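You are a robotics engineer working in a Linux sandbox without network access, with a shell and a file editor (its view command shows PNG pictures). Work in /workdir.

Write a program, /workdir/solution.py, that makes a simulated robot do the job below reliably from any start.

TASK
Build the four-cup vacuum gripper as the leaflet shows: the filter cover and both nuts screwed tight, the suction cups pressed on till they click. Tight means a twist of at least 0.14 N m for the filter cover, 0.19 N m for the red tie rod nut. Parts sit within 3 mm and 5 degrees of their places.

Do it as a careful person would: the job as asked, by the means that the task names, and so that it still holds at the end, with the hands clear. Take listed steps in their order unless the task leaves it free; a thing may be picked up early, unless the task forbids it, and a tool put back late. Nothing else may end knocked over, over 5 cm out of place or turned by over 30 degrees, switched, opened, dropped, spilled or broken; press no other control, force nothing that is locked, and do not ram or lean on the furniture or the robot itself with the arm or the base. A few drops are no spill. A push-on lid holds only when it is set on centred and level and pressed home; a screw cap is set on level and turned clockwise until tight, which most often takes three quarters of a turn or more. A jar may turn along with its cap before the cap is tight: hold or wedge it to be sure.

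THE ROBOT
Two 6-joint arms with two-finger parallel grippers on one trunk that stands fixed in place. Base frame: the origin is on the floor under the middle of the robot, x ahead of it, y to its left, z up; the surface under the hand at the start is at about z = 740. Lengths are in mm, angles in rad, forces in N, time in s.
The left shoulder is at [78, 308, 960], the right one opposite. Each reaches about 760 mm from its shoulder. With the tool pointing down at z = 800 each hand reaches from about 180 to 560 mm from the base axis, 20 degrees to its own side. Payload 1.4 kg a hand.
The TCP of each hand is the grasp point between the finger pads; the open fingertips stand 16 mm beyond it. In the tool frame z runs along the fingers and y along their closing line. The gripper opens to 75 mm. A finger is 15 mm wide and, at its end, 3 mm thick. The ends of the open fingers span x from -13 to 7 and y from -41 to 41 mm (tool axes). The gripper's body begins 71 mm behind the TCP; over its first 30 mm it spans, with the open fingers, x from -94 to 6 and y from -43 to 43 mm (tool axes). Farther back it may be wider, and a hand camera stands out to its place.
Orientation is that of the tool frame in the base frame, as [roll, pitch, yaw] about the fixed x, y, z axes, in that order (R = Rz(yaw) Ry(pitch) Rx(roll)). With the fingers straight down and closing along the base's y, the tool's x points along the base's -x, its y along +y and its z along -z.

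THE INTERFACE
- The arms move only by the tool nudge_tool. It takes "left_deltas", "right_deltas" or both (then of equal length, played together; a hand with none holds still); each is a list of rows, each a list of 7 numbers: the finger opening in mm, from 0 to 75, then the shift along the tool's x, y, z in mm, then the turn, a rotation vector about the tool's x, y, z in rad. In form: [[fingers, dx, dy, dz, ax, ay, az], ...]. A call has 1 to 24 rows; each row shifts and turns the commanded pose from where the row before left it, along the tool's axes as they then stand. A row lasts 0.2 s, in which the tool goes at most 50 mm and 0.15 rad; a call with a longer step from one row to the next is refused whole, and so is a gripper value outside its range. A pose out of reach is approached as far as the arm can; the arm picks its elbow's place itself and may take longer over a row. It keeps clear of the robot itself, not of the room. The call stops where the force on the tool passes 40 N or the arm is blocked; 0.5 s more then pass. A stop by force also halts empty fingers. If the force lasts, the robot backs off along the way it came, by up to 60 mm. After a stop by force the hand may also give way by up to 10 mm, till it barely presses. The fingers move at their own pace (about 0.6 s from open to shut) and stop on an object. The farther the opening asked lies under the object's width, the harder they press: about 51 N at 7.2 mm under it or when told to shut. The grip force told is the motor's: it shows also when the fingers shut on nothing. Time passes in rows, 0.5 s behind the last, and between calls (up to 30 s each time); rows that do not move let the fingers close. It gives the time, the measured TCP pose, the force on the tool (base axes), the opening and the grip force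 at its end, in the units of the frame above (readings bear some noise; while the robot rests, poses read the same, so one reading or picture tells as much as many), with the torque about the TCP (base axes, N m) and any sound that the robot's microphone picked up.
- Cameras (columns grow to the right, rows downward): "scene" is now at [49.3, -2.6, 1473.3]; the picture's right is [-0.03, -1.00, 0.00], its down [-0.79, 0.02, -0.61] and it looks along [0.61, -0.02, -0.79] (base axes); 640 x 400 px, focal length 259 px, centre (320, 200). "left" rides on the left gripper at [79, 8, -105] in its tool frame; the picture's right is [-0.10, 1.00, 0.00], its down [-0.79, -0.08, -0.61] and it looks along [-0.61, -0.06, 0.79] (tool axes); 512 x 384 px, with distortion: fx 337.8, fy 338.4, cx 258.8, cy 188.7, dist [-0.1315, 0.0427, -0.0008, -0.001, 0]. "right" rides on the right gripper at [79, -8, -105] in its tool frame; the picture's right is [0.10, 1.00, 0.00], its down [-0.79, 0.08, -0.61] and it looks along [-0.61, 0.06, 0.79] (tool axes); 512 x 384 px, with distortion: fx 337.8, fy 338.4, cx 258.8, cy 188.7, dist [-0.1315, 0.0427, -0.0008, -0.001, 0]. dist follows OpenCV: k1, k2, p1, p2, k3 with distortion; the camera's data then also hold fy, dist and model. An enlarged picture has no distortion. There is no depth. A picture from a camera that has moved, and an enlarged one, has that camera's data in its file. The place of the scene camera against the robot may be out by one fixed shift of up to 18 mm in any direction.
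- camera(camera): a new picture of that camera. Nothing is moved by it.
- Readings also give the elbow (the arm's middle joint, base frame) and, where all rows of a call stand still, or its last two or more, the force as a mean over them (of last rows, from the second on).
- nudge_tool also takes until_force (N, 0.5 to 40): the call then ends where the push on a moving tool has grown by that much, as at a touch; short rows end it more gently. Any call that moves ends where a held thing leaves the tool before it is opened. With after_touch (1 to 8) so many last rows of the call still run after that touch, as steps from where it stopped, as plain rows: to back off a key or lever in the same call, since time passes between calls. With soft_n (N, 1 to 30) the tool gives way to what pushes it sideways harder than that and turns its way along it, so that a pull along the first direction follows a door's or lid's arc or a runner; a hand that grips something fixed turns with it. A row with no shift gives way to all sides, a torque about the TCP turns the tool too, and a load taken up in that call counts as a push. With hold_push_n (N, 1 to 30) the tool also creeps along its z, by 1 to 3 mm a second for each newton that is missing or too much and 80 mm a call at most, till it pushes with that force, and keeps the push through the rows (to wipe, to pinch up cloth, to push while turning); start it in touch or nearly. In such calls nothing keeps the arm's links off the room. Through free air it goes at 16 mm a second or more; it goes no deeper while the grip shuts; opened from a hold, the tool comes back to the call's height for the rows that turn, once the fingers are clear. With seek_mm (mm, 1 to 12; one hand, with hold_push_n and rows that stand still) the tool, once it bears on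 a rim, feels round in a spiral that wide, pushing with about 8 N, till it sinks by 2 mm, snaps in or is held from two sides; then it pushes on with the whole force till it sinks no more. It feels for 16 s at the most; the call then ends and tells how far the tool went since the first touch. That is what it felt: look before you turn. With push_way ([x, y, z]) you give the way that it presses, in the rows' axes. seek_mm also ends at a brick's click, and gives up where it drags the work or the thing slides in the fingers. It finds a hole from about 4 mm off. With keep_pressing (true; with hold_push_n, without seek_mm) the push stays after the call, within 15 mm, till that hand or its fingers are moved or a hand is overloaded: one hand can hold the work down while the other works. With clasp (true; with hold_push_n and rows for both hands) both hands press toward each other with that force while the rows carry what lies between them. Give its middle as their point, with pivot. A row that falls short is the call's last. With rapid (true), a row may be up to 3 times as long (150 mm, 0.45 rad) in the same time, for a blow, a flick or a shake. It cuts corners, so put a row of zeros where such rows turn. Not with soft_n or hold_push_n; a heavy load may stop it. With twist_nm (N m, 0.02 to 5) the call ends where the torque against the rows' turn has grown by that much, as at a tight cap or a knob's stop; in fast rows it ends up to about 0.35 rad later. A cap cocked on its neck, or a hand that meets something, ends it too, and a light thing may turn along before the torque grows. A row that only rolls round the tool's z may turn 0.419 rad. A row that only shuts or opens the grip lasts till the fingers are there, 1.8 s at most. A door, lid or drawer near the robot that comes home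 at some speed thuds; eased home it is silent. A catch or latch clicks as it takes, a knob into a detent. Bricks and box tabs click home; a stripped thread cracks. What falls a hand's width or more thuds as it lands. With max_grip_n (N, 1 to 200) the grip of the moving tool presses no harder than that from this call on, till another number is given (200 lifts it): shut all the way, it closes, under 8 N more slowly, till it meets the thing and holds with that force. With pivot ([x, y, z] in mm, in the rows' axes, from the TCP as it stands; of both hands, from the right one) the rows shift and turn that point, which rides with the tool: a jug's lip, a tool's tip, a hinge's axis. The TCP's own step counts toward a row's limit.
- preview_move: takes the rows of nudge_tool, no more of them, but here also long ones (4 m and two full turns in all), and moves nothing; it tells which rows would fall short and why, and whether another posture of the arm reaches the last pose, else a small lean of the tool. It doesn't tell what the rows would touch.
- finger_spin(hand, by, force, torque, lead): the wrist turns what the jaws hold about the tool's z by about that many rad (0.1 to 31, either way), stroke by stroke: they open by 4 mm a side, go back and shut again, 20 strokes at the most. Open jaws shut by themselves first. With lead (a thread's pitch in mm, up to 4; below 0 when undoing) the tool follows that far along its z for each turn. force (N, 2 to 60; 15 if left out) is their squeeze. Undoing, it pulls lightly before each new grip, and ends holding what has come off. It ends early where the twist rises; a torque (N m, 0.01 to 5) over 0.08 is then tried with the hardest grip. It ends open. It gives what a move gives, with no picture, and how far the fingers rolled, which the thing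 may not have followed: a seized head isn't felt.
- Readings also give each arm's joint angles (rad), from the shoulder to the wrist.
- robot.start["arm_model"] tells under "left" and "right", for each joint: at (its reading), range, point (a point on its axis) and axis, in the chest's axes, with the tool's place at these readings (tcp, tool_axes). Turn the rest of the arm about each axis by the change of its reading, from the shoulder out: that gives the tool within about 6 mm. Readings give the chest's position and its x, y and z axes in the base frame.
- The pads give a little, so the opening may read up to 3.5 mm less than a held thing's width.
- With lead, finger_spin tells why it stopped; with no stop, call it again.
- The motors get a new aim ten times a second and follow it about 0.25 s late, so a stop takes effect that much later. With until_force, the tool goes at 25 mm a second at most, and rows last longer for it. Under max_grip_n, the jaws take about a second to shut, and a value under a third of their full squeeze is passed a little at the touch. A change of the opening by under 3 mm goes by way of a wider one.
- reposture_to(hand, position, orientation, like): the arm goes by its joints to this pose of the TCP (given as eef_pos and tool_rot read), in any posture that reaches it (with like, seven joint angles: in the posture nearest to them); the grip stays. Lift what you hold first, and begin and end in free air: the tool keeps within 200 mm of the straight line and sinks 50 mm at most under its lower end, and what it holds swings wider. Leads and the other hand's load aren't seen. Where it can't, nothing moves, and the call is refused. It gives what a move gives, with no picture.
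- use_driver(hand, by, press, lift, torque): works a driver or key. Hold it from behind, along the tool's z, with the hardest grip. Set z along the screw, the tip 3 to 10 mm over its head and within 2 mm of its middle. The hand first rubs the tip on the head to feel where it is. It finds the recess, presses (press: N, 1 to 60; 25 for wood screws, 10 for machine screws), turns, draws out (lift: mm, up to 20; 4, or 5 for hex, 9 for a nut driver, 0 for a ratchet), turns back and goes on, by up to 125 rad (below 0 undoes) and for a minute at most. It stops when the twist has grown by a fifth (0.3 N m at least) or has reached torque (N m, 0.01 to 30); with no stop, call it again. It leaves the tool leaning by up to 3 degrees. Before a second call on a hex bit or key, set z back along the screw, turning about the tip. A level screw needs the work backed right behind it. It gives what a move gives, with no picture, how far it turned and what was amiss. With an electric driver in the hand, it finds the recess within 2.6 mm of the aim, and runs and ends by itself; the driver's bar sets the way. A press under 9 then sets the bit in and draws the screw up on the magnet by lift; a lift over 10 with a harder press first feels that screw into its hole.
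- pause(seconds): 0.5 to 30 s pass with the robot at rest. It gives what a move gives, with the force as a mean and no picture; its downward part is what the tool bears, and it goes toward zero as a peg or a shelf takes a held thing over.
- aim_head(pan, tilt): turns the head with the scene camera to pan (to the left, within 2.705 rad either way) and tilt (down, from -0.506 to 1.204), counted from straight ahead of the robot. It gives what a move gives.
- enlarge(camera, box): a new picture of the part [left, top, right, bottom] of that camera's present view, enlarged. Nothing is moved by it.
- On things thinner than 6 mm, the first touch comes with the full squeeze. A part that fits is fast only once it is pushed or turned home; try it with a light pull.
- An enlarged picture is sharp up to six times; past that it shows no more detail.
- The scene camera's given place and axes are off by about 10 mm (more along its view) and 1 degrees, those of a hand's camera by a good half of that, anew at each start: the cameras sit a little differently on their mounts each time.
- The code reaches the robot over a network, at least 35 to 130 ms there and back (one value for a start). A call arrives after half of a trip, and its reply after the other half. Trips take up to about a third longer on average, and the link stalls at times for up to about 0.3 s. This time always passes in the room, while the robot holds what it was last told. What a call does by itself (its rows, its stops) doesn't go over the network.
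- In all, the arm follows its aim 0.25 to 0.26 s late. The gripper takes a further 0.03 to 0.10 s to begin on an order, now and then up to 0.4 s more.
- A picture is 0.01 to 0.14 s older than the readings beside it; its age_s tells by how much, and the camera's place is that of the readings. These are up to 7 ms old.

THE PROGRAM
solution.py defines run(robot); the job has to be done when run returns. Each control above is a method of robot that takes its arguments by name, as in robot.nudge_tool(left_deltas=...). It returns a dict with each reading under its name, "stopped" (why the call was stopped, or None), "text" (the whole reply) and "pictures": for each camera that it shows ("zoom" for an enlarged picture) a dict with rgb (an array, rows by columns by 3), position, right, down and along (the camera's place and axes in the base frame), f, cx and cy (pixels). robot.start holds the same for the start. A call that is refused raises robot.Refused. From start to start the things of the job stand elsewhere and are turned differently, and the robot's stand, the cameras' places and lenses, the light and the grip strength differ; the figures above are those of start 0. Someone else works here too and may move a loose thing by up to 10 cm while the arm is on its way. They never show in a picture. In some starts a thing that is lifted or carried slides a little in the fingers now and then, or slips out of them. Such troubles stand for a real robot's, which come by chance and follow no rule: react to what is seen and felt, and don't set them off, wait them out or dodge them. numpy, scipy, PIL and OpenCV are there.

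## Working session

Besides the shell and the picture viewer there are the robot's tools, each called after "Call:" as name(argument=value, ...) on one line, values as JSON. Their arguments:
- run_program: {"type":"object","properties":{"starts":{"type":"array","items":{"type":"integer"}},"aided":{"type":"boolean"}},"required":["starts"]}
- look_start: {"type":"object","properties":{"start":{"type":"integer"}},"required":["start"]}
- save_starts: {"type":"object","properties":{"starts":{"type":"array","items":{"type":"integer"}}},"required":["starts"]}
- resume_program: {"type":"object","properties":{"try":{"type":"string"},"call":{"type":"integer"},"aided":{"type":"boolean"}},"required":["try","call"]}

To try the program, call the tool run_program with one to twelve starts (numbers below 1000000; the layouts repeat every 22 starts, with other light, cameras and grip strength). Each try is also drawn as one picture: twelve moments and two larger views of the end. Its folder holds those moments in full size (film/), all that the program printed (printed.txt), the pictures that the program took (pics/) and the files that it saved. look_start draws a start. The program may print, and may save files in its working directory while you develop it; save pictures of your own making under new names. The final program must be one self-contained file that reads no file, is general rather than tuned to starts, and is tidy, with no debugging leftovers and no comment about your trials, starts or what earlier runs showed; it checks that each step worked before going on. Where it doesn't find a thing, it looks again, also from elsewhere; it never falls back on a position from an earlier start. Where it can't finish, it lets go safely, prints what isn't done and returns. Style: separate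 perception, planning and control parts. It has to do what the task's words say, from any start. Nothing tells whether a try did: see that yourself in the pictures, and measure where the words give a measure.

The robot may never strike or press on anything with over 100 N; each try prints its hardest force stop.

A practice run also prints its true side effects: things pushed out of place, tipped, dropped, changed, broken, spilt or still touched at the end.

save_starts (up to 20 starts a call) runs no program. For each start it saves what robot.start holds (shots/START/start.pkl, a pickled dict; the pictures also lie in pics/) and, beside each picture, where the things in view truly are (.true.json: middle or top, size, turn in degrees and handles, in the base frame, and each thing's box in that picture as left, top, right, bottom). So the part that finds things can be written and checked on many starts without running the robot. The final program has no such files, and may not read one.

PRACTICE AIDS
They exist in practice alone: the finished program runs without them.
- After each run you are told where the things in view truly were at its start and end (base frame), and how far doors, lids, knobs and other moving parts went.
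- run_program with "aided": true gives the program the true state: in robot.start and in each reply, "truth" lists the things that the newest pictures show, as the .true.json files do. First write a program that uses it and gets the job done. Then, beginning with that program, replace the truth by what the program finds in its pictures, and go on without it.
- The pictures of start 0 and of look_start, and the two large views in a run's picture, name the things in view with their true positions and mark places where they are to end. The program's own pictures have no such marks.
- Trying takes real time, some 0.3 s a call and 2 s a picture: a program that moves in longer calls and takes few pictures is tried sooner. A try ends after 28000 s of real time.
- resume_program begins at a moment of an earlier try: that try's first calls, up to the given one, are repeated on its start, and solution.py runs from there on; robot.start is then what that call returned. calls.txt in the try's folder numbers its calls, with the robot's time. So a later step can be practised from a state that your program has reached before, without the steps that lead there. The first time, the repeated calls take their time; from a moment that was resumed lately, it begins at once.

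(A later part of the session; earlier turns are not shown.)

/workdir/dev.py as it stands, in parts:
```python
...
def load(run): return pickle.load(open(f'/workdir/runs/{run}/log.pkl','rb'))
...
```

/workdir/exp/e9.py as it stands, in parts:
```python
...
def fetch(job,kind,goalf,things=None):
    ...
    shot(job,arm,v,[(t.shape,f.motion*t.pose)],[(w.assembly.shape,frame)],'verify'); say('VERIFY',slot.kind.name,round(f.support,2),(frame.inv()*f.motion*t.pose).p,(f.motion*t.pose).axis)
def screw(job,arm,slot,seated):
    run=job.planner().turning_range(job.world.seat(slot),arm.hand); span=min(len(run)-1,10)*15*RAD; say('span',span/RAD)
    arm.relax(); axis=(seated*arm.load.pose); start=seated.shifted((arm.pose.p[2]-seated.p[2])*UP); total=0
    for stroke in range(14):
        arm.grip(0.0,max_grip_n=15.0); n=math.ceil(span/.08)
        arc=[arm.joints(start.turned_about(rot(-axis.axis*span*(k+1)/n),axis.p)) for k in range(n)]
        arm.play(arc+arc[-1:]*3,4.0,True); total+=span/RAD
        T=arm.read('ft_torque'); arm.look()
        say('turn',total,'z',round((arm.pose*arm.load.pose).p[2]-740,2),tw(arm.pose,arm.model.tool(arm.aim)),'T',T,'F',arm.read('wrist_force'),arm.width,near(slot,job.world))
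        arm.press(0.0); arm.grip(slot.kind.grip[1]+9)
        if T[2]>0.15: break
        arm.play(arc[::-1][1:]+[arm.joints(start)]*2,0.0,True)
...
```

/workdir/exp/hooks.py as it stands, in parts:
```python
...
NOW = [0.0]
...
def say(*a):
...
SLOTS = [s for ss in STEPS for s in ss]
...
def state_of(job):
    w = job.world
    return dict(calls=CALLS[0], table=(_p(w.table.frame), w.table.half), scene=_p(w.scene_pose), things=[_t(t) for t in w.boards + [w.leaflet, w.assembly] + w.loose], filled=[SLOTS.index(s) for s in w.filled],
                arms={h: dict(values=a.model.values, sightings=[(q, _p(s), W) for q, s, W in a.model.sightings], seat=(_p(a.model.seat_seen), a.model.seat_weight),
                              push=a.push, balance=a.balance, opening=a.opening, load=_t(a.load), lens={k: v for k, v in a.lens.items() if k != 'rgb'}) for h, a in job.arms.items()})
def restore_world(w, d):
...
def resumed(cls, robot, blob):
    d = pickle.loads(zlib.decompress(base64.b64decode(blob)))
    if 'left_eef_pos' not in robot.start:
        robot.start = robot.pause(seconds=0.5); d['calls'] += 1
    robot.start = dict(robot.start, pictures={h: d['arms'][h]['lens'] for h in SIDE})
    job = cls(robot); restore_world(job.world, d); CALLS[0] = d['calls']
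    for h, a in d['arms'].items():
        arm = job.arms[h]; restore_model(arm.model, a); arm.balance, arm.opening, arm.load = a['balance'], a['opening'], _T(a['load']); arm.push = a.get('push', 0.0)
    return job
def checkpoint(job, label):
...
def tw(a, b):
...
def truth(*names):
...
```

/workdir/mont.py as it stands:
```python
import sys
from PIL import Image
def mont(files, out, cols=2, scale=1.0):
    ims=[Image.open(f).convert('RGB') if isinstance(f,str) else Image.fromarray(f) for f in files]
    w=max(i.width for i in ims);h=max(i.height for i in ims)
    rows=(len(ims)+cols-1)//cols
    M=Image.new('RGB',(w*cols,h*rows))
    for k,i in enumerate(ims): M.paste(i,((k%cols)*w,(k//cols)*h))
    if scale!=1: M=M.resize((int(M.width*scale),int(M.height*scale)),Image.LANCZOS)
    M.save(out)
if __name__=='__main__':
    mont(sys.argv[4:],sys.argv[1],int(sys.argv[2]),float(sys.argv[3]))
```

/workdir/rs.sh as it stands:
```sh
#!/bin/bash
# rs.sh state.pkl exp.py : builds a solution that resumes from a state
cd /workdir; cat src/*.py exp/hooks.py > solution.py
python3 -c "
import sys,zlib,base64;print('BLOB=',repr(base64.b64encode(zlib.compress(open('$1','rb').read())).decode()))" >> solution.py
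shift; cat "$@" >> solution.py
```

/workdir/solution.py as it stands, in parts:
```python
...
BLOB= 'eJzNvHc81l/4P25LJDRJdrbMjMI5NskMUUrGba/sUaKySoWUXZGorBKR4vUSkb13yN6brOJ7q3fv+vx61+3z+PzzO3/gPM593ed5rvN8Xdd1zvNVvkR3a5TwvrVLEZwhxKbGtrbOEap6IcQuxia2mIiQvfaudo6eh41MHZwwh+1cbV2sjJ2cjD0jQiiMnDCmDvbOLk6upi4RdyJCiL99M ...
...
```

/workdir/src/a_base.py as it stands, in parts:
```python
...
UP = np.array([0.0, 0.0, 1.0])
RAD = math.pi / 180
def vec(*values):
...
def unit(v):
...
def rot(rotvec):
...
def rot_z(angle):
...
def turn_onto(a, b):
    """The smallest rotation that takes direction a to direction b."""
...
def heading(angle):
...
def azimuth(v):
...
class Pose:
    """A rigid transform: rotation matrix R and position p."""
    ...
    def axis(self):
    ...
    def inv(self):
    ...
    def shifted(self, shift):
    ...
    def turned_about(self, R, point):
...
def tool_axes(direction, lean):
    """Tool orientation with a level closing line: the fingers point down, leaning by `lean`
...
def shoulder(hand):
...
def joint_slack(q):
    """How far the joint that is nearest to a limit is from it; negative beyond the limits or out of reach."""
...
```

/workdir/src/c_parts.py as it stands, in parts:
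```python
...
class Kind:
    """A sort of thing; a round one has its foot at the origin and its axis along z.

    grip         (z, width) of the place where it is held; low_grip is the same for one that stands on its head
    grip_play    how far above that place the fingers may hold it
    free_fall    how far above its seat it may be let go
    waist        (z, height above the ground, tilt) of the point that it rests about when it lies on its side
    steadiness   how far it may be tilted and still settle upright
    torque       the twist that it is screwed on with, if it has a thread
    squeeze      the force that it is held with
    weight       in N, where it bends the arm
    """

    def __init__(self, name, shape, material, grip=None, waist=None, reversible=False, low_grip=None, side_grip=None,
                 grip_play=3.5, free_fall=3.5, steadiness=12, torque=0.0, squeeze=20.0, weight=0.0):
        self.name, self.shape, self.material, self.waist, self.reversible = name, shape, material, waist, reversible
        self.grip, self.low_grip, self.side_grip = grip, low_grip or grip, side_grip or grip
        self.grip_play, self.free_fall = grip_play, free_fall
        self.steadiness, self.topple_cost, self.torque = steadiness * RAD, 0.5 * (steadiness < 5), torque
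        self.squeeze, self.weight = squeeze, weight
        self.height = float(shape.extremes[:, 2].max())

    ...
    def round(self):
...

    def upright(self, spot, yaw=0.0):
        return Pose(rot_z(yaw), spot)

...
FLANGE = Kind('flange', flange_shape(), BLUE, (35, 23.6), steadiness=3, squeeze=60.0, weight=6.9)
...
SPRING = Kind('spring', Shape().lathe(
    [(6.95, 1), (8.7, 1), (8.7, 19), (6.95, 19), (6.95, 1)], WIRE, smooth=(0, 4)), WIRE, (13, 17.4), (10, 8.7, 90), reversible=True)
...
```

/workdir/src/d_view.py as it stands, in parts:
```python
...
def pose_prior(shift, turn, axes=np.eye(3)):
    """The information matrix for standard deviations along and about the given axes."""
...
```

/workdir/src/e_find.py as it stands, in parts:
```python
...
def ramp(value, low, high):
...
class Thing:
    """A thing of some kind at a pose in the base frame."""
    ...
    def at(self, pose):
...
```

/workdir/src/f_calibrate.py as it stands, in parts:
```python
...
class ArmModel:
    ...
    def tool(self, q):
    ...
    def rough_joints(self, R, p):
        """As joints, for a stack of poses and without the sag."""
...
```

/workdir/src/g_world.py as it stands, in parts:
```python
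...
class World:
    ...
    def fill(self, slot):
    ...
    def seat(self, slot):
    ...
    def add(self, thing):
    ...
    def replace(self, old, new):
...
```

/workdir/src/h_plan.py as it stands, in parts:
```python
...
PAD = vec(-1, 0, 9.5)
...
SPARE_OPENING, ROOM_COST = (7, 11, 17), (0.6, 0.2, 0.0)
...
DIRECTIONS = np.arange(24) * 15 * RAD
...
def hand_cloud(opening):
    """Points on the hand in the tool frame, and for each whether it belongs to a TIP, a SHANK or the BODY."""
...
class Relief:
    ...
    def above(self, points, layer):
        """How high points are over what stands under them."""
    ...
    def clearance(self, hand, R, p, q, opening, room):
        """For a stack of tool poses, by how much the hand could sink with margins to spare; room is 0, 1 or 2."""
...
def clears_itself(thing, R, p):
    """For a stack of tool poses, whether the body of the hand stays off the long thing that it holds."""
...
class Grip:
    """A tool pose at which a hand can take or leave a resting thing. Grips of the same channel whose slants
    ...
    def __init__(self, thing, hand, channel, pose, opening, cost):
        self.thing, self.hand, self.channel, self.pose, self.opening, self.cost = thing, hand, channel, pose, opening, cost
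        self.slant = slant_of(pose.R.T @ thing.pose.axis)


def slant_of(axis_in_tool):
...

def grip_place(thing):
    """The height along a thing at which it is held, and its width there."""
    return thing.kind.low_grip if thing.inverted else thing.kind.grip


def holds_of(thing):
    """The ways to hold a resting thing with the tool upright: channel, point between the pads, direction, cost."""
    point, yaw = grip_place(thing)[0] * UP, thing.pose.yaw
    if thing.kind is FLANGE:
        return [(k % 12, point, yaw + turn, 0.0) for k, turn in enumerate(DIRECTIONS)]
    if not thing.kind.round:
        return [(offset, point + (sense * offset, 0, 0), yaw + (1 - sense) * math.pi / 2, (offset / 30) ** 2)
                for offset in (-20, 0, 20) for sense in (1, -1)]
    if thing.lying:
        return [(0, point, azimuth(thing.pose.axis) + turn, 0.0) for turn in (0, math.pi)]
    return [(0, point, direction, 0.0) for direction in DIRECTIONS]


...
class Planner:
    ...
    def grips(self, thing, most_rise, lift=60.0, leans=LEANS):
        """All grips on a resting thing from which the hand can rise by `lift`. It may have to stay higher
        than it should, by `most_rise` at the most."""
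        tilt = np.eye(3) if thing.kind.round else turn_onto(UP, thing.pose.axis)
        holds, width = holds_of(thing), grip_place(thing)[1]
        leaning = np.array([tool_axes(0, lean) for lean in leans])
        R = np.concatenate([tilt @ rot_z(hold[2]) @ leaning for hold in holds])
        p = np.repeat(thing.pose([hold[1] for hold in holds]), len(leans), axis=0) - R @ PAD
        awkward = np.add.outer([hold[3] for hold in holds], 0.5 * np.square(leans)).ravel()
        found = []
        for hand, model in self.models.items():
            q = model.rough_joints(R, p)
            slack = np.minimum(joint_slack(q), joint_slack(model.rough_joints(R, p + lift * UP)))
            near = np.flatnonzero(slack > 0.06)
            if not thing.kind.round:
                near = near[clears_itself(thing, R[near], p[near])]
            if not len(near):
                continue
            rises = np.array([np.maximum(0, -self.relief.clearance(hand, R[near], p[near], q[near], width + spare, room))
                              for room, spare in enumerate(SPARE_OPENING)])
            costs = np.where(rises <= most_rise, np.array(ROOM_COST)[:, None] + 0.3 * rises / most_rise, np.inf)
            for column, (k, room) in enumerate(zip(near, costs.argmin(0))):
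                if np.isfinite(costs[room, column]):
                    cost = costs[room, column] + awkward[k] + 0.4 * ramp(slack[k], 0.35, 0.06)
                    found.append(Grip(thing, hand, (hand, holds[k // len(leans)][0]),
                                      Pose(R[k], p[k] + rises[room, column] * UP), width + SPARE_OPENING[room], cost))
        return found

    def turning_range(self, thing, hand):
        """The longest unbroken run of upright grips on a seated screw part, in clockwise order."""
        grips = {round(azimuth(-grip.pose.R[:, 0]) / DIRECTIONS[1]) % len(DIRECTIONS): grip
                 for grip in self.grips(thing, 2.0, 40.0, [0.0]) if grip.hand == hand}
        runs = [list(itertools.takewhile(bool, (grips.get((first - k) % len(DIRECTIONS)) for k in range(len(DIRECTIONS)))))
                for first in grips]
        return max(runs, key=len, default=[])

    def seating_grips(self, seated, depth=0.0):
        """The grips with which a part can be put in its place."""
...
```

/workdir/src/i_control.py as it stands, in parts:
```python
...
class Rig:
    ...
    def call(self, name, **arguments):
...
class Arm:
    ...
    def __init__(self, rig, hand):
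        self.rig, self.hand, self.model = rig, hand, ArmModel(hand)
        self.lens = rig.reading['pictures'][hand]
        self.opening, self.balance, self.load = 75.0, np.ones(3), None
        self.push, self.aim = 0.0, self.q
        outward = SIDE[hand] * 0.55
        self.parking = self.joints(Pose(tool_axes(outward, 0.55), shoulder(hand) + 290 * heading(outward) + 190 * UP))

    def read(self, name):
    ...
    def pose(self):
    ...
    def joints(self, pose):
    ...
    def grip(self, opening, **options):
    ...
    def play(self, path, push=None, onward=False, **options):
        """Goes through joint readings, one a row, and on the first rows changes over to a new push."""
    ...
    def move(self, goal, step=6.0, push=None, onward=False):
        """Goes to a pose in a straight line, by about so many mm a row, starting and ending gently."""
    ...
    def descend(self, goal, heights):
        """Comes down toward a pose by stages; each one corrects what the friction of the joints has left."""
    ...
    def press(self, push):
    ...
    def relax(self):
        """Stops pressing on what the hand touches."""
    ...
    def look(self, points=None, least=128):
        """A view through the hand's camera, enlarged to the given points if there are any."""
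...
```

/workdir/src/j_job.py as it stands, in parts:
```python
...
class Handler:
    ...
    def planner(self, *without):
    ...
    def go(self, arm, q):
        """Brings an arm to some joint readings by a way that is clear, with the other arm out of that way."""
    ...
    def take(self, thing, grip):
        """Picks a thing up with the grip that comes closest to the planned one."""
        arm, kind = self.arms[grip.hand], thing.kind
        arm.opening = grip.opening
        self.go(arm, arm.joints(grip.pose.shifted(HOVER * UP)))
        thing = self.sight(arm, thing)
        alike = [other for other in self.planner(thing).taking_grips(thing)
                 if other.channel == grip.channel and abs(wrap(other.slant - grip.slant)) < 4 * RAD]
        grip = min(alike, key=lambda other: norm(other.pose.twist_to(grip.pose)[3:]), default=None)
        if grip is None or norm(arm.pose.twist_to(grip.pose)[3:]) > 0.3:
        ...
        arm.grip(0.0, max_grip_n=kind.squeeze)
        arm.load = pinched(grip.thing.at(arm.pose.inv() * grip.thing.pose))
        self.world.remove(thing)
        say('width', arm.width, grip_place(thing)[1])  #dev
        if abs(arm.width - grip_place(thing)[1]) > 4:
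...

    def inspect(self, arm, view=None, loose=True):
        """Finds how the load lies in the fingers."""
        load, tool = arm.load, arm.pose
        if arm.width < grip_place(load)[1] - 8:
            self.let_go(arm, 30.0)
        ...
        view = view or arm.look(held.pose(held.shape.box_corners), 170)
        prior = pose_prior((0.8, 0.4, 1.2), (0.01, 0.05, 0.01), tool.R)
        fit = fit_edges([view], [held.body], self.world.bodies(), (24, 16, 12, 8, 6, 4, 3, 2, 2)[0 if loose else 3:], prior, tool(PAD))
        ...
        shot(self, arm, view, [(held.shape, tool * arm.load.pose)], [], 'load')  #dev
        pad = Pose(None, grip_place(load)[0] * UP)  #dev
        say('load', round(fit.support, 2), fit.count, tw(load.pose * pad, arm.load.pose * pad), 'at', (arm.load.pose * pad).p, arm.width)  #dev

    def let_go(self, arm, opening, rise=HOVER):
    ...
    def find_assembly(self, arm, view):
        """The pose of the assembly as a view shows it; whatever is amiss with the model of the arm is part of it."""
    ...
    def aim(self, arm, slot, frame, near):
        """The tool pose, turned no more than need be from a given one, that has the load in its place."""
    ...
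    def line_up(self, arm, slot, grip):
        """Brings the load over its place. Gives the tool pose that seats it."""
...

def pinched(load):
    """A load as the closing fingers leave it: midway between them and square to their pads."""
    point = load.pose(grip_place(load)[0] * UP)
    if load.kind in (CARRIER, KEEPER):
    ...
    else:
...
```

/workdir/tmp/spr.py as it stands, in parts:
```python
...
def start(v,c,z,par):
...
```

```bash
cd /workdir && cat > exp/e11.py <<'EOF'

def run(robot):
    job=resumed(Handler,robot,BLOB); w=job.world
    slot=SLOTS[1]; w.filled=[]; w.assembly=Thing(FLANGE,w.assembly.pose); w.fill(SLOTS[0])
    arm=job.arms['left']; run=job.planner().turning_range(w.seat(slot),'left'); span=(len(run)-1)*15*RAD; say('span',span/RAD)
    g=run[0]; arm.opening=42.0
    job.go(arm,arm.joints(g.pose.shifted(30*UP))); frame=job.find_assembly(arm,arm.look())
    g=job.planner().turning_range(w.seat(slot),'left')[0]
    arm.descend(g.pose,(15,6,0)); start=arm.pose; axis=w.seat(slot).pose
    done=False
    for stroke in range(5):
        arm.grip(0.0,max_grip_n=[15.,15.,15.,30.,30.][stroke]); arm.press(4.0)
        for k in range(1,11):
            a=span*k/10; goal=arm.joints(start.turned_about(rot(-UP*a),axis.p))
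            arm.play([(goal+arm.aim)/2,goal,goal,goal],4.0,True); r=job.rig.reading
            T=arm.read('ft_torque'); F=r.get('left_mean force'); arm.look()
            say('turn',stroke,round(a/RAD),tw(arm.pose,arm.model.tool(arm.aim)),'T',T[2],'F',F,[(t[0],t[1],t[2]) for t in truth('cover','flange')],[l for l in r['text'].split('\n') if 'ound' in l or 'crack' in l])
            if T[2]>0.7: done=True; break
        arm.relax(); arm.grip(42.0)
        if done: break
        arm.play([arm.joints(start.turned_about(rot(-UP*span*k/10),axis.p)) for k in range(9,-1,-1)]+[arm.joints(start)]*2,0.0,True)
    job.let_go(arm,42.0)
EOF
./rs.sh runs/016_start5/state_0224.pkl exp/e11.py
```

```text
(no output)
```

Call:
resume_program(try="016_start5", call=224, aided=true)

```text
start 5: the program ran to its end; ended at 542 s after 132 calls; force stops 0; side effects: none; picture: runs/018_start5/film.png
truly, at the start (base frame, mm): gripper flange middle [432.0, -20.0, 796.0], turned -89.0 degrees; filter element middle [293.0, 40.0, 753.0], turned -61.0 degrees; spacer tube middle [568.0, 65.0, 762.0], turned -19.0 degrees; spacer tube middle [267.0, -33.0, 762.0], turned 58.0 degrees; carrier bar middle [442.0, 370.0, 766.0], turned -5.0 degrees; keeper bar middle [351.0, 262.0, 752.0], turned -176.0 degrees; coil spring middle [499.0, -557.0, 750.0], turned 86.0 degrees; cup plunger middle [440.0, -349.0, 778.0], turned -173.0 degrees; coil spring middle [656.0, -362.0, 750.0], turned -56.0 degrees; cup plunger middle [361.0, -456.0, 778.0], turned 18.0 degrees; coil spring middle [530.0, -410.0, 758.0], turned -141.0 degrees; cup plunger middle [591.0, -122.0, 770.0], turned 58.0 degrees; coil spring middle [224.0, -428.0, 750.0], turned 102.0 degrees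; cup plunger middle [632.0, -495.0, 770.0], turned 18.0 degrees; filter cover middle [326.0, 96.0, 752.0], turned 53.0 degrees; red tie rod nut middle [275.0, -291.0, 763.0], turned 76.0 degrees
truly, at the end (base frame, mm): gripper flange middle [420.0, 48.0, 796.0], turned -134.0 degrees; spacer tube middle [568.0, 65.0, 762.0], turned -19.0 degrees; spacer tube middle [267.0, -33.0, 762.0], turned 58.0 degrees; carrier bar middle [442.0, 371.0, 766.0], turned -5.0 degrees; keeper bar middle [351.0, 262.0, 752.0], turned -176.0 degrees; coil spring middle [499.0, -557.0, 750.0], turned 86.0 degrees; cup plunger middle [440.0, -349.0, 778.0], turned -173.0 degrees; coil spring middle [656.0, -362.0, 750.0], turned -56.0 degrees; cup plunger middle [361.0, -456.0, 778.0], turned 18.0 degrees; coil spring middle [530.0, -410.0, 758.0], turned -141.0 degrees; cup plunger middle [591.0, -122.0, 770.0], turned 58.0 degrees; coil spring middle [224.0, -428.0, 750.0], turned 102.0 degrees; cup plunger middle [632.0, -495.0, 770.0], turned 18.0 degrees; filter cover middle [420.0, 48.0, 780.0], turned 166.0 degrees; red tie rod nut middle [275.0, -291.0, 763.0], turned 76.0 degrees; red tie rod nut middle [395.0, -181.0, 755.0], turned 77.0 degrees
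```

```bash
cd /workdir && sed -e "s/'//g" -e 's/\.0//g' runs/018_start5/log.txt | cut -c1-190
```

```text
[224 0s] span 59.99999999999999
[226 415s] assembly 0.64 866 [-0.52 -0.26  0.25] [ 0.1 -0.1 -0.8]
[233 424s] turn 0 6 [-0.17 -0.38  0.79] [-0.2  0.2 -0. ] T -04 F [-1.27, 0.89, 4.1] [( flange, [395, 42, 796], -91), (r cover, [395, 42, 780], -105)] []
[235 426s] turn 0 12 [-0.35 -0.73  1.11] [-0.2 -0.  -0. ] T 04 F [-0.9, 0.81, 4.12] [( flange, [395, 42, 796], -91), (r cover, [395, 42, 780], -111)] []
[237 427s] turn 0 18 [-0.41 -0.76  1.22] [-0.1 -0.  -0.4] T 02 F [-1.13, 11, 4.26] [( flange, [395, 42, 796], -91), (r cover, [395, 42, 780], -117)] []
[239 429s] turn 0 24 [-0.73 -1.37  12] [ 0.1  0.1 -0.7] T 05 F [-0.81, 0.97, 4.2] [( flange, [395, 42, 796], -91), (r cover, [395, 42, 780], -122)] []
[241 430s] turn 0 30 [-0.33 -0.23  1.22] [-0.1 -0.2 -0.5] T 06 F [-0.59, 0.42, 4.83] [( flange, [395, 42, 796], -91), (r cover, [395, 42, 780], -128)] []
[243 432s] turn 0 36 [-0.45 -0.18  1.21] [-0.2 -0.2 -1.1] T 0.11 F [-1.27, 0.63, 4.18] [( flange, [395, 42, 796], -91), (r cover, [395, 42, 780], -134)] []
[245 433s] turn 0 42 [-0.47 -0.12  1.3 ] [-0.2 -0.5 -1.3] T 0.15 F [-1.15, 1.2, 43] [( flange, [395, 42, 796], -91), (r cover, [395, 42, 780], -139)] []
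[247 435s] turn 0 48 [-0.56 -0.14  1.39] [-0.  -0.5 -1.4] T 0.23 F [04, -0.37, 4.74] [( flange, [395, 42, 796], -91), (r cover, [395, 42, 780], -144)] []
[249 436s] turn 0 54 [-0.73  04  1.84] [ 0.1 -0.2 -1.5] T 0.19 F [0.51, -0.54, 49] [( flange, [395, 42, 796], -91), (r cover, [395, 42, 780], -145)] []
[251 438s] turn 0 60 [-0.7   06  2.31] [ 0.1 -0.2 -1.4] T 0.14 F [-0.18, 0.19, 3.89] [( flange, [395, 42, 796], -91), (r cover, [395, 42, 780], -145)] []
[258 448s] turn 1 6 [ 1.58 -0.17  4.31] [-0.3 -0.5 -0.2] T 0 F [-1.69, 0.78, 2.37] [( flange, [395, 42, 796], -91), (r cover, [395, 42, 780], -145)] []
[260 449s] turn 1 12 [14 07 4.33] [-0.2 -0.4 -0.8] T 0.14 F [-0.76, 0.51, 3.76] [( flange, [395, 42, 796], -91), (r cover, [395, 42, 780], -145)] []
[262 451s] turn 1 18 [ 0.52 -0.75  4.53] [-0.2 -0.4 -1.8] T 0.19 F [-1.38, 0.16, 2.31] [( flange, [395, 42, 796], -91), (r cover, [395, 42, 780], -150)] []
[264 452s] turn 1 24 [ 0.36 -0.86  4.72] [-0.2 -0.3 -1.7] T 0.18 F [-1.25, 0.6, 2.73] [( flange, [395, 43, 796], -95), (r cover, [395, 43, 780], -155)] []
[266 454s] turn 1 30 [-0.2  -0.85  4.71] [-0.2 -0.2 -1.5] T 0.14 F [-1.43, 1.49, 2.92] [( flange, [396, 43, 796], -101), (r cover, [396, 43, 780], -161)] []
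[268 455s] turn 1 36 [-0.82 -0.81  4.5 ] [-0.1 -0.2 -1.8] T 0.18 F [0.35, 0, 37] [( flange, [397, 43, 796], -106), (r cover, [397, 43, 780], -166)] []
[270 457s] turn 1 42 [-0.85 -1.15  4.59] [-0.  -0.4 -1.5] T 0.15 F [-1.97, 0.65, 2.51] [( flange, [397, 43, 796], -112), (r cover, [397, 43, 780], -172)] []
[272 458s] turn 1 48 [-1.15 -1.16  4.74] [-0.4 -0.2 -1.9] T 0.21 F [1.61, -0.4, 3.29] [( flange, [397, 43, 796], -116), (r cover, [397, 43, 780], -177)] []
[274 460s] turn 1 54 [-0.82 -17  5.  ] [-0.4  0.  -2. ] T 0.22 F [-19, 12, 2.86] [( flange, [397, 43, 796], -121), (r cover, [397, 43, 780], 178)] []
[276 461s] turn 1 60 [-19 -1.26  57] [-0.3 -0.1 -2. ] T 0.22 F [-0.89, 1.41, 34] [( flange, [397, 43, 796], -126), (r cover, [397, 43, 780], 174)] []
[283 471s] turn 2 6 [ 2.77 -1.54  3.8 ] [-0.6 -0.9 -0.4] T 07 F [-1.42, 0.14, 3.15] [( flange, [398, 45, 796], -117), (r cover, [398, 45, 780], -178)] []
[285 473s] turn 2 12 [ 2.52 -1.51  3.92] [-0.3 -0.6 -0.4] T 04 F [-0.84, 0.41, 35] [( flange, [398, 45, 796], -117), (r cover, [398, 45, 780], -178)] []
[287 475s] turn 2 18 [ 0.78 -1.74  3.92] [-0.4 -0.7 -1.3] T 0.17 F [-1.35, 1.28, 3.13] [( flange, [400, 45, 796], -121), (r cover, [400, 45, 780], 179)] []
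[289 476s] turn 2 24 [-0.34 -25  4.1 ] [-0.5 -0.4 -1.8] T 0.26 F [-1.56, 1.47, 39] [( flange, [401, 45, 796], -125), (r cover, [401, 45, 780], 174)] []
[291 478s] turn 2 30 [-1.68 -25  4.3 ] [-0.3 -0.2 -1.8] T 0.17 F [-0.26, 0.61, 3.25] [( flange, [403, 44, 796], -130), (r cover, [403, 44, 780], 169)] []
[293 479s] turn 2 36 [-2.22 -1.61  4.37] [-0.3  0.  -1.4] T 0.16 F [-11, 1.87, 3.18] [( flange, [403, 43, 796], -136), (r cover, [403, 43, 780], 163)] []
[295 481s] turn 2 42 [-2.12 -1.76  4.54] [-0.3  0.3 -1.7] T 0.23 F [-0.84, 1.97, 2.59] [( flange, [403, 43, 796], -141), (r cover, [403, 43, 780], 159)] []
[297 482s] turn 2 48 [-2.53 -1.28  4.63] [-0.1  0.2 -1.7] T 0.18 F [-0.1, 0.66, 2.96] [( flange, [403, 42, 796], -146), (r cover, [403, 42, 780], 153)] []
[299 484s] turn 2 54 [-31 -19  4.7 ] [-0.1  0.2 -1.7] T 0.28 F [0.51, 0.54, 3.19] [( flange, [404, 41, 796], -151), (r cover, [404, 41, 780], 148)] []
[301 485s] turn 2 60 [-2.97 -0.68  4.57] [ 0.   0.2 -1.7] T 0.22 F [-0.66, 1.42, 2.64] [( flange, [404, 40, 796], -156), (r cover, [404, 40, 780], 144)] []
[308 495s] turn 3 6 [ 0.13 -2.33  3.45] [-1.1 -0.3 -1.4] T 0.16 F [-0.68, 0.38, 3.57] [( flange, [408, 51, 796], -122), (r cover, [408, 51, 780], 178)] []
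[310 497s] turn 3 12 [ 0.38 -3.29  3.37] [-0.9 -0.4 -1.6] T 0.2 F [-2.61, 1.68, 3.53] [( flange, [408, 51, 796], -127), (r cover, [408, 51, 780], 173)] []
[312 498s] turn 3 18 [-1.18 -2.93  3.37] [-0.8 -0.3 -1.8] T 0.22 F [-0.52, 11, 3.94] [( flange, [410, 49, 796], -133), (r cover, [410, 49, 780], 167)] []
[314 500s] turn 3 24 [-0.72 -3.74  3.17] [-0.7 -0.3 -2. ] T 0.26 F [-1.12, 0.38, 4.72] [( flange, [410, 48, 796], -138), (r cover, [410, 48, 780], 162)] []
[316 501s] turn 3 30 [-17 -3.52  3.16] [-0.8 -0.2 -1.9] T 0.27 F [0.23, 0.29, 4.81] [( flange, [411, 46, 796], -144), (r cover, [411, 46, 780], 156)] []
[318 503s] turn 3 36 [-1.13 -3.28  3.16] [-0.7 -0.4 -1.6] T 0.3 F [-1.9, 2.2, 3.94] [( flange, [411, 44, 796], -150), (r cover, [411, 44, 780], 149)] []
[320 504s] turn 3 42 [-14 -3.32  3.15] [-0.6 -0.4 -1.8] T 0.25 F [-1.62, 0.9, 4.3] [( flange, [410, 43, 796], -156), (r cover, [410, 43, 780], 144)] []
[322 506s] turn 3 48 [-0.84 -3.44  3.21] [-0.7 -0.2 -1.7] T 0.17 F [0.79, 0.18, 4.1] [( flange, [410, 42, 796], -162), (r cover, [410, 42, 780], 138)] []
[324 507s] turn 3 54 [-0.92 -3.54  3.19] [-0.6 -0.3 -1.9] T 0.2 F [-1.19, 1.52, 46] [( flange, [410, 40, 796], -167), (r cover, [410, 40, 780], 132)] []
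[326 509s] turn 3 60 [-18 -3.43  3.16] [-0.6 -0.3 -2. ] T 0.25 F [-0.95, 1.12, 4.18] [( flange, [409, 39, 796], -173), (r cover, [409, 39, 780], 126)] []
[333 518s] turn 4 6 [ 2.21 -1.33  3.88] [-0.7 -0.5 -1.2] T 0.16 F [-2.36, 0.63, 3.32] [( flange, [413, 53, 796], -118), (r cover, [413, 53, 780], -179)] []
[335 520s] turn 4 12 [ 4.8  -2.86  3.82] [-0.8 -1.5 -1.1] T 0.19 F [-2.72, 1, 3.83] [( flange, [413, 52, 796], -119), (r cover, [413, 52, 780], -179)] []
[337 522s] turn 4 18 [ 3.57 -3.48  3.71] [-1.  -1.2 -1.9] T 0.25 F [-0.79, 0.63, 4.34] [( flange, [415, 52, 796], -123), (r cover, [415, 52, 780], 177)] []
[339 523s] turn 4 24 [ 2.51 -4.39  3.29] [-1.1 -1.2 -1.6] T 0.24 F [0, 0.44, 4.63] [( flange, [417, 50, 796], -129), (r cover, [417, 50, 780], 171)] []
[341 525s] turn 4 30 [ 28 -57  3.65] [-1.4 -0.7 -1.5] T 0.22 F [-1.47, 1.77, 3.97] [( flange, [418, 48, 796], -134), (r cover, [418, 48, 780], 166)] []
[343 526s] turn 4 36 [ 3.69 -8.1   3.35] [-1.6 -1.5 -0.7] T 0.11 F [-0.79, 1.35, 46] [( flange, [418, 48, 796], -134), (r cover, [418, 48, 780], 166)] []
[345 528s] turn 4 42 [0. 0. 0.] [0. 0. 0.] T 02 F [-1.6, 1.99, 4.77] [( flange, [419, 47, 796], -134), (r cover, [419, 47, 780], 166)] []
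[347 530s] turn 4 48 [  9.32 -13.62   0.4 ] [-2.9 -2.5 -0.7] T 02 F [-3.87, 3.86, 4.64] [( flange, [419, 47, 796], -134), (r cover, [419, 47, 780], 166)] []
[349 532s] turn 4 54 [  8.75 -15.41   0.25] [-3.2 -2.4 -0.6] T 03 F [-2.33, 3.43, 52] [( flange, [419, 47, 796], -134), (r cover, [419, 47, 780], 166)] []
[351 533s] turn 4 60 [  8.3  -16.77   0.29] [-3.6 -2.2 -0.7] T 08 F [-1.56, 3.43, 4.59] [( flange, [419, 47, 796], -134), (r cover, [419, 47, 780], 166)] []
```

```bash
cd /workdir && python3 - <<'EOF'
import re
def sub(f,a,b,n=1):
    s=open(f).read(); assert a in s,(f,a); open(f,'w').write(s.replace(a,b) if n==0 else s.replace(a,b,n))
sub('src/c_parts.py',"""    grip         (z, width) of the place where it is held; low_grip is the same for one that stands on its head
""","""    grip         (z, width) of the place where it is held from its top; side_grip, low_grip: from its side, from its foot
""")
sub('src/c_parts.py',"self.grip, self.low_grip, self.side_grip = grip, low_grip or grip, side_grip or grip","self.grip, self.side_grip, self.low_grip = grip, side_grip or grip, low_grip or side_grip or grip")
sub('src/c_parts.py',"""    def upright(self, spot, yaw=0.0):""","""    def grip_place(self, slant):
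        \"\"\"Where it is held by fingers at this angle to its axis.\"\"\"
        return self.grip if abs(slant) < 57 * RAD else self.side_grip if abs(slant) < 117 * RAD else self.low_grip

    def upright(self, spot, yaw=0.0):""")
sub('src/h_plan.py','''        self.slant = slant_of(pose.R.T @ thing.pose.axis)
''','''        self.slant = slant_of(pose.R.T @ thing.pose.axis)
        self.place = thing.kind.grip_place(self.slant)
''')
sub('src/h_plan.py','''def grip_place(thing):
    """The height along a thing at which it is held, and its width there."""
    return thing.kind.low_grip if thing.inverted else thing.kind.grip


def holds_of(thing):
    """The ways to hold a resting thing with the tool upright: channel, point between the pads, direction, cost."""
    point, yaw = grip_place(thing)[0] * UP, thing.pose.yaw
    if thing.kind is FLANGE:
        return [(k % 12, point, yaw + turn, 0.0) for k, turn in enumerate(DIRECTIONS)]
    if not thing.kind.round:
        return [(offset, point + (sense * offset, 0, 0), yaw + (1 - sense) * math.pi / 2, (offset / 30) ** 2)
                for offset in (-20, 0, 20) for sense in (1, -1)]
    if thing.lying:
        return [(0, point, azimuth(thing.pose.axis) + turn, 0.0) for turn in (0, math.pi)]
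    return [(0, point, direction, 0.0) for direction in DIRECTIONS]
''','''def holds_of(thing):
    """The ways to hold a resting thing with the tool upright: channel, x of the fingers on it, direction, cost."""
    yaw = thing.pose.yaw
    if thing.kind is FLANGE:
        return [(k % 12, 0, yaw + turn, 0.0) for k, turn in enumerate(DIRECTIONS)]
    if not thing.kind.round:
        return [(offset, sense * offset, yaw + (1 - sense) * math.pi / 2, (offset / 30) ** 2)
                for offset in (-20, 0, 20) for sense in (1, -1)]
    if thing.lying:
        return [(0, 0, azimuth(thing.pose.axis) + turn, 0.0) for turn in (0, math.pi)]
    return [(0, 0, direction, 0.0) for direction in DIRECTIONS]
''')
s=open('src/h_plan.py').read()
a=s.index("        tilt = np.eye(3) if thing.kind.round"); b=s.index("    def turning_range")
s=s[:a]+'''        tilt = np.eye(3) if thing.kind.round else turn_onto(UP, thing.pose.axis)
        holds, leaning = holds_of(thing), np.array([tool_axes(0, lean) for lean in leans])
        R = np.concatenate([tilt @ rot_z(hold[2]) @ leaning for hold in holds])
        heights, widths = np.transpose([thing.kind.grip_place(slant_of(axis)) for axis in thing.pose.axis @ R])
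        p = thing.pose(np.c_[np.repeat([hold[1] for hold in holds], len(leans)), 0 * heights, heights]) - R @ PAD
        awkward = np.add.outer([hold[3] for hold in holds], 0.5 * np.square(leans)).ravel()
        found = []
        for (hand, model), width in itertools.product(self.models.items(), set(widths)):
            q = model.rough_joints(R, p)
            slack = np.minimum(joint_slack(q), joint_slack(model.rough_joints(R, p + lift * UP)))
            near = np.flatnonzero((slack > 0.06) & (widths == width))
            if not thing.kind.round:
                near = near[clears_itself(thing, R[near], p[near])]
            if not len(near):
                continue
            rises = np.array([np.maximum(0, -self.relief.clearance(hand, R[near], p[near], q[near], width + spare, room))
                              for room, spare in enumerate(SPARE_OPENING)])
            costs = np.where(rises <= most_rise, np.array(ROOM_COST)[:, None] + 0.3 * rises / most_rise, np.inf)
            for column, (k, room) in enumerate(zip(near, costs.argmin(0))):
                if np.isfinite(costs[room, column]):
                    cost = costs[room, column] + awkward[k] + 0.4 * ramp(slack[k], 0.35, 0.06)
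                    found.append(Grip(thing, hand, (hand, holds[k // len(leans)][0]),
                                      Pose(R[k], p[k] + rises[room, column] * UP), width + SPARE_OPENING[room], cost))
        return found

'''+s[b:]
open('src/h_plan.py','w').write(s)
f='src/j_job.py'
sub(f,"arm.load = pinched(grip.thing.at(arm.pose.inv() * grip.thing.pose))","arm.load, arm.place = pinched(grip.thing.at(arm.pose.inv() * grip.thing.pose), grip.place), grip.place")
sub(f,"grip_place(thing)[1]","grip.place[1]",0)
sub(f,"arm.width < grip_place(load)[1] - 8","arm.width < arm.place[1] - 8")
sub(f,"pad = Pose(None, grip_place(load)[0] * UP)","pad = Pose(None, arm.place[0] * UP)")
sub(f,"def pinched(load):","def pinched(load, place):")
sub(f,"load.pose(grip_place(load)[0] * UP)","load.pose(place[0] * UP)")
sub(f,"prior = pose_prior((0.8, 0.4, 1.2), (0.01, 0.05, 0.01), tool.R)","prior = pose_prior(*(((0.8, 0.3, 0.1), (0.002, 0.003, 0.002)) if load.kind is SPRING else ((0.8, 0.4, 1.2), (0.03, 0.05, 0.01))), tool.R)")
sub('src/i_control.py',"self.opening, self.balance, self.load = 75.0, np.ones(3), None","self.opening, self.balance, self.load, self.place = 75.0, np.ones(3), None, None")
sub('exp/hooks.py',"push=a.push,","push=a.push, place=a.place,")
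sub('exp/hooks.py',"arm.push = a.get('push', 0.0)","arm.push = a.get('push', 0.0); arm.place = a.get('place')")
EOF
python3 - <<'EOF'
s=open('/workdir/exp/e9.py').read()
open('/workdir/exp/common.py','w').write(s[:s.index('def screw')])
EOF
cat > exp/e12.py <<'EOF'
def run(robot):
    job=resumed(Handler,robot,BLOB); w=job.world; slot=SLOTS[len(w.filled)]
    arm,b=fetch(job,slot.kind,lambda P:P.seating_grips(w.seat(slot),slot.depth))
    seated=job.line_up(arm,slot,b); checkpoint(job,'lined up'); mouth=seated.shifted(slot.depth*UP)
    along=unit(mouth.R[:,0]*(1,1,0)); across=np.cross(UP,along)
    for x,y in [(0,0),(2,0),(-2,0),(0,2),(0,-2),(2,2)]:
        goal=mouth.shifted(x*along+y*across); arm.descend(goal,(9,5.5,2.5)); t0=NOW[0]
        r=job.rig.call('nudge_tool',**{arm.hand+'_deltas':[[0.0]*7]*2},hold_push_n=5.0,seek_mm=4.0,push_way=[float(v) for v in arm.pose.R.T@-UP]); arm.aim=arm.q
        say('SEEK',x,y,round(NOW[0]-t0),tw(mouth,arm.pose),arm.read('wrist_force'),r['stopped'],r['text'].split('\n')[0][:200])
        arm.move(arm.pose.shifted(20*UP)); arm.move(mouth.shifted(14*UP)); frame=job.find_assembly(arm,arm.look()); job.inspect(arm); say(near(slot,w))
        mouth=job.aim(arm,slot,frame,b.pose).shifted(slot.depth*UP)
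    for x,y in [(0,0),(2,0),(-2,0),(0,2),(0,-2),(2,2)]:
        t0=NOW[0]; goal=mouth.shifted(x*along+y*across); foot=(goal*arm.load.pose).p
        tilted=goal.turned_about(rot(across*15*RAD),foot)
        arm.descend(tilted.shifted(2.5*along),(11,7,4)); a=tw(mouth,arm.pose)
        arm.move(tilted.shifted(2.5*along-3*UP),2); c=tw(mouth,arm.pose)
        arm.move(tilted.shifted(-5*along-4*UP),2,onward=True); d=(frame.inv()*arm.pose*arm.load.pose).p-slot.at
        arm.move(goal.shifted(-4*along-8*UP),4,onward=True); e=(frame.inv()*arm.pose*arm.load.pose).p-slot.at
        arm.move(goal.shifted(-10*UP),2,onward=True)
        say('TILT',x,y,round(NOW[0]-t0),d,e,tw(mouth,arm.pose),arm.read('wrist_force'))
        arm.move(goal.shifted(14*UP),onward=True); frame=job.find_assembly(arm,arm.look()); job.inspect(arm); say(near(slot,w))
        mouth=job.aim(arm,slot,frame,b.pose).shifted(slot.depth*UP)
EOF
./rs.sh runs/016_start7/state_0322.pkl exp/common.py exp/e12.py
```

```text
(no output)
```

Call:
resume_program(try="016_start7", call=322, aided=true)

```text
start 7: the program ran to its end; ended at 780 s after 121 calls; force stops 0; side effects: vg spring3 is still touched; picture: runs/019_start7/film.png
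truly, at the start (base frame, mm): gripper flange middle [446.0, 91.0, 796.0], turned 13.0 degrees; spacer tube middle [431.0, 485.0, 762.0], turned -79.0 degrees; spacer tube middle [598.0, 266.0, 770.0], turned -98.0 degrees; carrier bar middle [545.0, 406.0, 766.0], turned -178.0 degrees; keeper bar middle [485.0, 358.0, 752.0], turned 1.0 degrees; coil spring middle [338.0, -58.0, 750.0], turned 94.0 degrees; cup plunger middle [396.0, -126.0, 770.0], turned 75.0 degrees; coil spring middle [576.0, -419.0, 750.0], turned 40.0 degrees; cup plunger middle [421.0, -322.0, 778.0], turned -52.0 degrees; coil spring middle [365.0, -306.0, 758.0], turned -166.0 degrees; cup plunger middle [479.0, -95.0, 770.0], turned 10.0 degrees; coil spring middle [340.0, -97.0, 750.0], turned -173.0 degrees; cup plunger middle [595.0, -42.0, 770.0], turned 90.0 degrees; filter cover middle [550.0, -20.0, 752.0], turned 174.0 degrees; red tie rod nut middle [442.0, -45.0, 755.0], turned -142.0 degrees; red tie rod nut middle [642.0, -19.0, 755.0], turned 4.0 degrees
truly, at the end (base frame, mm): gripper flange middle [362.0, 118.0, 796.0], turned -110.0 degrees; carrier bar middle [361.0, 118.0, 814.0], turned 70.0 degrees; keeper bar middle [485.0, 359.0, 752.0], turned 1.0 degrees; coil spring middle [338.0, -58.0, 750.0], turned 94.0 degrees; cup plunger middle [396.0, -126.0, 770.0], turned 75.0 degrees; coil spring middle [576.0, -419.0, 750.0], turned 40.0 degrees; cup plunger middle [421.0, -322.0, 778.0], turned -52.0 degrees; coil spring middle [365.0, -306.0, 758.0], turned -166.0 degrees; cup plunger middle [479.0, -95.0, 770.0], turned 10.0 degrees; coil spring middle [373.0, 160.0, 837.0], turned -155.0 degrees; cup plunger middle [595.0, -42.0, 770.0], turned 90.0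 degrees; filter cover middle [362.0, 118.0, 780.0], turned -106.0 degrees; red tie rod nut middle [442.0, -45.0, 755.0], turned -142.0 degrees; red tie rod nut middle [642.0, -19.0, 755.0], turned 4.0 degrees; suction cup middle [656.0, 103.0, 752.0], turned 107.0 degrees; suction cup middle [469.0, -183.0, 760.0], turned -86.0 degrees
```

```bash
cd /workdir; grep -v "assembly\|^\S* \S* \[(" runs/019_start7/log.txt | cut -c1-260
```

```text
[322 0s] PLAN spring [320.69 -87.95 750.  ] l dir-150 lean0 open34.4 > l dir-120 lean0 open34.4 0.0 final
[324 562s] sight spring 0.53 0.33 [ 0.84 -0.49 -0.58] [-0.1  0.3  0.1]
[327 567s] at grip [-0.75  0.09  0.42] [ 0.  -0.1  0. ]
[328 569s] width 17.3 17.4
[330 571s] load 0.49 195 [-0.48  0.3  -0.01] [ 0. -0. -0.] at [-2.    0.3   6.75] 17.3
[335 576s] load 0.54 193 [-0.02  0.07 -0.  ] [ 0. -0. -0.] at [-2.02  0.37  6.75] 17.3
[335 576s] CHECKPOINT lined up
[339 584s] SEEK 0 0 3 [-0.23  0.53 -8.64] [0.  0.3 0.3] [0.4, 0.7, 0.3] stopped in row 2 (left hand): it sank and bears again, or is held from two sides; the commanded pose is now the measured one time_s: 583.6
[343 586s] load 0.56 198 [-0.85 -0.19 -0.02] [-0.  0.  0.] at [-2.87  0.18  6.73] 17.3
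[347 602s] SEEK 2 0 11 [-1.38 -2.01 -8.3 ] [ 1.8 -0.9  0.5] [1.1, 0.0, 0.2] stopped in row 2 (left hand): it sank and bears again, or is held from two sides; the commanded pose is now the measured one time_s: 602.2
[351 605s] load 0.53 195 [0.32 0.13 0.02] [-0.  0. -0.] at [-2.55  0.31  6.75] 17.3
[355 628s] SEEK -2 0 18 [-1.65 -2.53 -9.65] [ 1.2 -2.1 -0.4] [-1.4, 0.7, 6.0] None time_s: 627.6
[359 631s] load 0.55 192 [-0.08  0.07  0.02] [-0.  0. -0.] at [-2.63  0.38  6.77] 17.3
[363 639s] SEEK 0 2 4 [-0.87  0.43 -8.68] [-0.  -0.1 -0.1] [0.1, 0.2, -0.7] stopped in row 2 (left hand): it sank and bears again, or is held from two sides; the commanded pose is now the measured one time_s: 638.8
[367 642s] load 0.58 192 [ 0.02 -0.01  0.02] [-0.  0. -0.] at [-2.61  0.37  6.79] 17.3
[371 664s] SEEK 0 -2 18 [ 1.93 -3.61 -1.61] [ 1.2 -2.8 -0.4] [1.3, -0.1, 7.0] None time_s: 663.9
[375 667s] load 0.55 191 [0.01 0.   0.01] [-0.  0. -0.] at [-2.6   0.38  6.8 ] 17.3
[379 682s] SEEK 2 2 10 [-0.17  0.68 -8.69] [ 0.2 -1.4  0.2] [-0.3, 0.2, 0.6] stopped in row 2 (left hand): it sank and bears again, or is held from two sides; the commanded pose is now the measured one time_s: 681.9
[383 685s] load 0.45 186 [ 0.35 -0.02  0.  ] [0. 0. 0.] at [-2.24  0.36  6.8 ] 16.9
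[390 699s] TILT 0 0 14 [ 1.74 -0.82  1.34] [ 0.62 -0.35 -0.76] [ 0.51  1.01 -9.22] [0.3 0.  0.4] [-0.6, -0.4, 1.6]
[393 700s] load 0.44 186 [-0.05 -0.09  0.  ] [-0.  0.  0.] at [-2.29  0.27  6.8 ] 16.9
[400 714s] TILT 2 0 14 [ 0.66 -0.81  2.53] [-0.27  0.07 -1.39] [ 0.94  1.47 -9.28] [-0.1 -0.   0.1] [-0.8, 1.2, 1.0]
[403 716s] load 0.44 186 [ 0.03  0.06 -0.  ] [ 0. -0. -0.] at [-2.26  0.33  6.8 ] 16.9
[410 730s] TILT -2 0 14 [ 1.59 -0.51  3.9 ] [ 0.71 -0.22 -0.25] [ 0.05  0.54 -8.21] [ 0.7 -0.5  0.4] [-1.0, -0.1, 0.7]
[413 732s] load 0.44 186 [-0.01 -0.07  0.01] [0. 0. 0.] at [-2.27  0.26  6.81] 16.9
[420 746s] TILT 0 2 14 [ 0.85 -0.86  3.33] [-0.15 -0.52  0.35] [-0.18  1.17 -8.72] [ 0.4 -0.6  0.4] [-0.5, 0.0, 0.4]
[423 748s] load 0.43 186 [-0.02 -0.06 -0.  ] [0. 0. 0.] at [-2.3   0.2   6.81] 16.9
[430 762s] TILT 0 -2 14 [0.17 2.48 6.07] [-0.77  2.46  5.69] [ 3.06  1.27 -1.88] [ 0.8 -0.5  0.4] [-1.2, 0.0, 6.3]
[433 764s] load 0.43 186 [-0.01  0.04  0.  ] [-0. -0. -0.] at [-2.3   0.25  6.81] 16.9
[440 778s] TILT 2 2 14 [ 0.77 -0.98  3.91] [ 0.14 -0.61  1.14] [ 0.4   1.67 -8.66] [-0.5 -0.1 -0. ] [-1.0, -0.4, 0.0]
[443 779s] load 0.44 186 [-0.    0.01 -0.  ] [-0. -0. -0.] at [-2.31  0.25  6.8 ] 16.9
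```

```bash
cd /workdir && cat > exp/e13.py <<'EOF'
def run(robot):
    job=resumed(Handler,robot,BLOB); w=job.world; arm=job.arms['right']
    spot=vec(400,-600,740); P=job.planner()
    best=None
    for x in range(380,560,10):
        for y in range(-300,60,10):
            d=azimuth(vec(x,y,0)-shoulder('right')); pts=np.array([vec(x,y,741)-k*heading(d)+s*heading(d+1.57) for k in range(-10,190,8) for s in (-25,0,25)])
            if P.relief.above(pts,2).min()>0 and w.table.holds(pts,5).all() and joint_slack(arm.model.joints(Pose(tool_axes(d,1.1),(x,y,770))))>0.05: best=(x,y,d)
    say(best); x,y,d=best; arm.opening=0.0
    for lean in (36,54,63):
        R=tool_axes(d,lean*RAD); pts,lev=hand_cloud(0); low=(pts@R.T)[:,2]; say('lean',lean,'model lowest: tips',low[lev<2].min(),'body',low[lev==2].min())
        top=-low.min()+15; job.go(arm,arm.joints(Pose(R,(x,y,740+top+30)))); arm.descend(Pose(R,(x,y,740+top)),(10,0))
        for k in range(8):
            arm.move(Pose(R,(x,y,740+top-6*(k+1))),onward=True); r=arm.pose
            say('  aim',round(top-6*(k+1),1),'z',round(r.p[2]-740,1),'lean',round(slant_of(r.R.T@UP)/RAD,1),arm.read('wrist_force')[2])
            if r.p[2]-740-(top-6*(k+1))>9: break
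        arm.move(Pose(R,(x,y,740+top+30)),onward=True)
EOF
./rs.sh runs/016_start5/state_0224.pkl exp/common.py exp/e13.py; ./py mont.py tmp/a.png 1 0.55 tmp/scan9.jpg tmp/scan14.jpg
```

```text
(no output)
```

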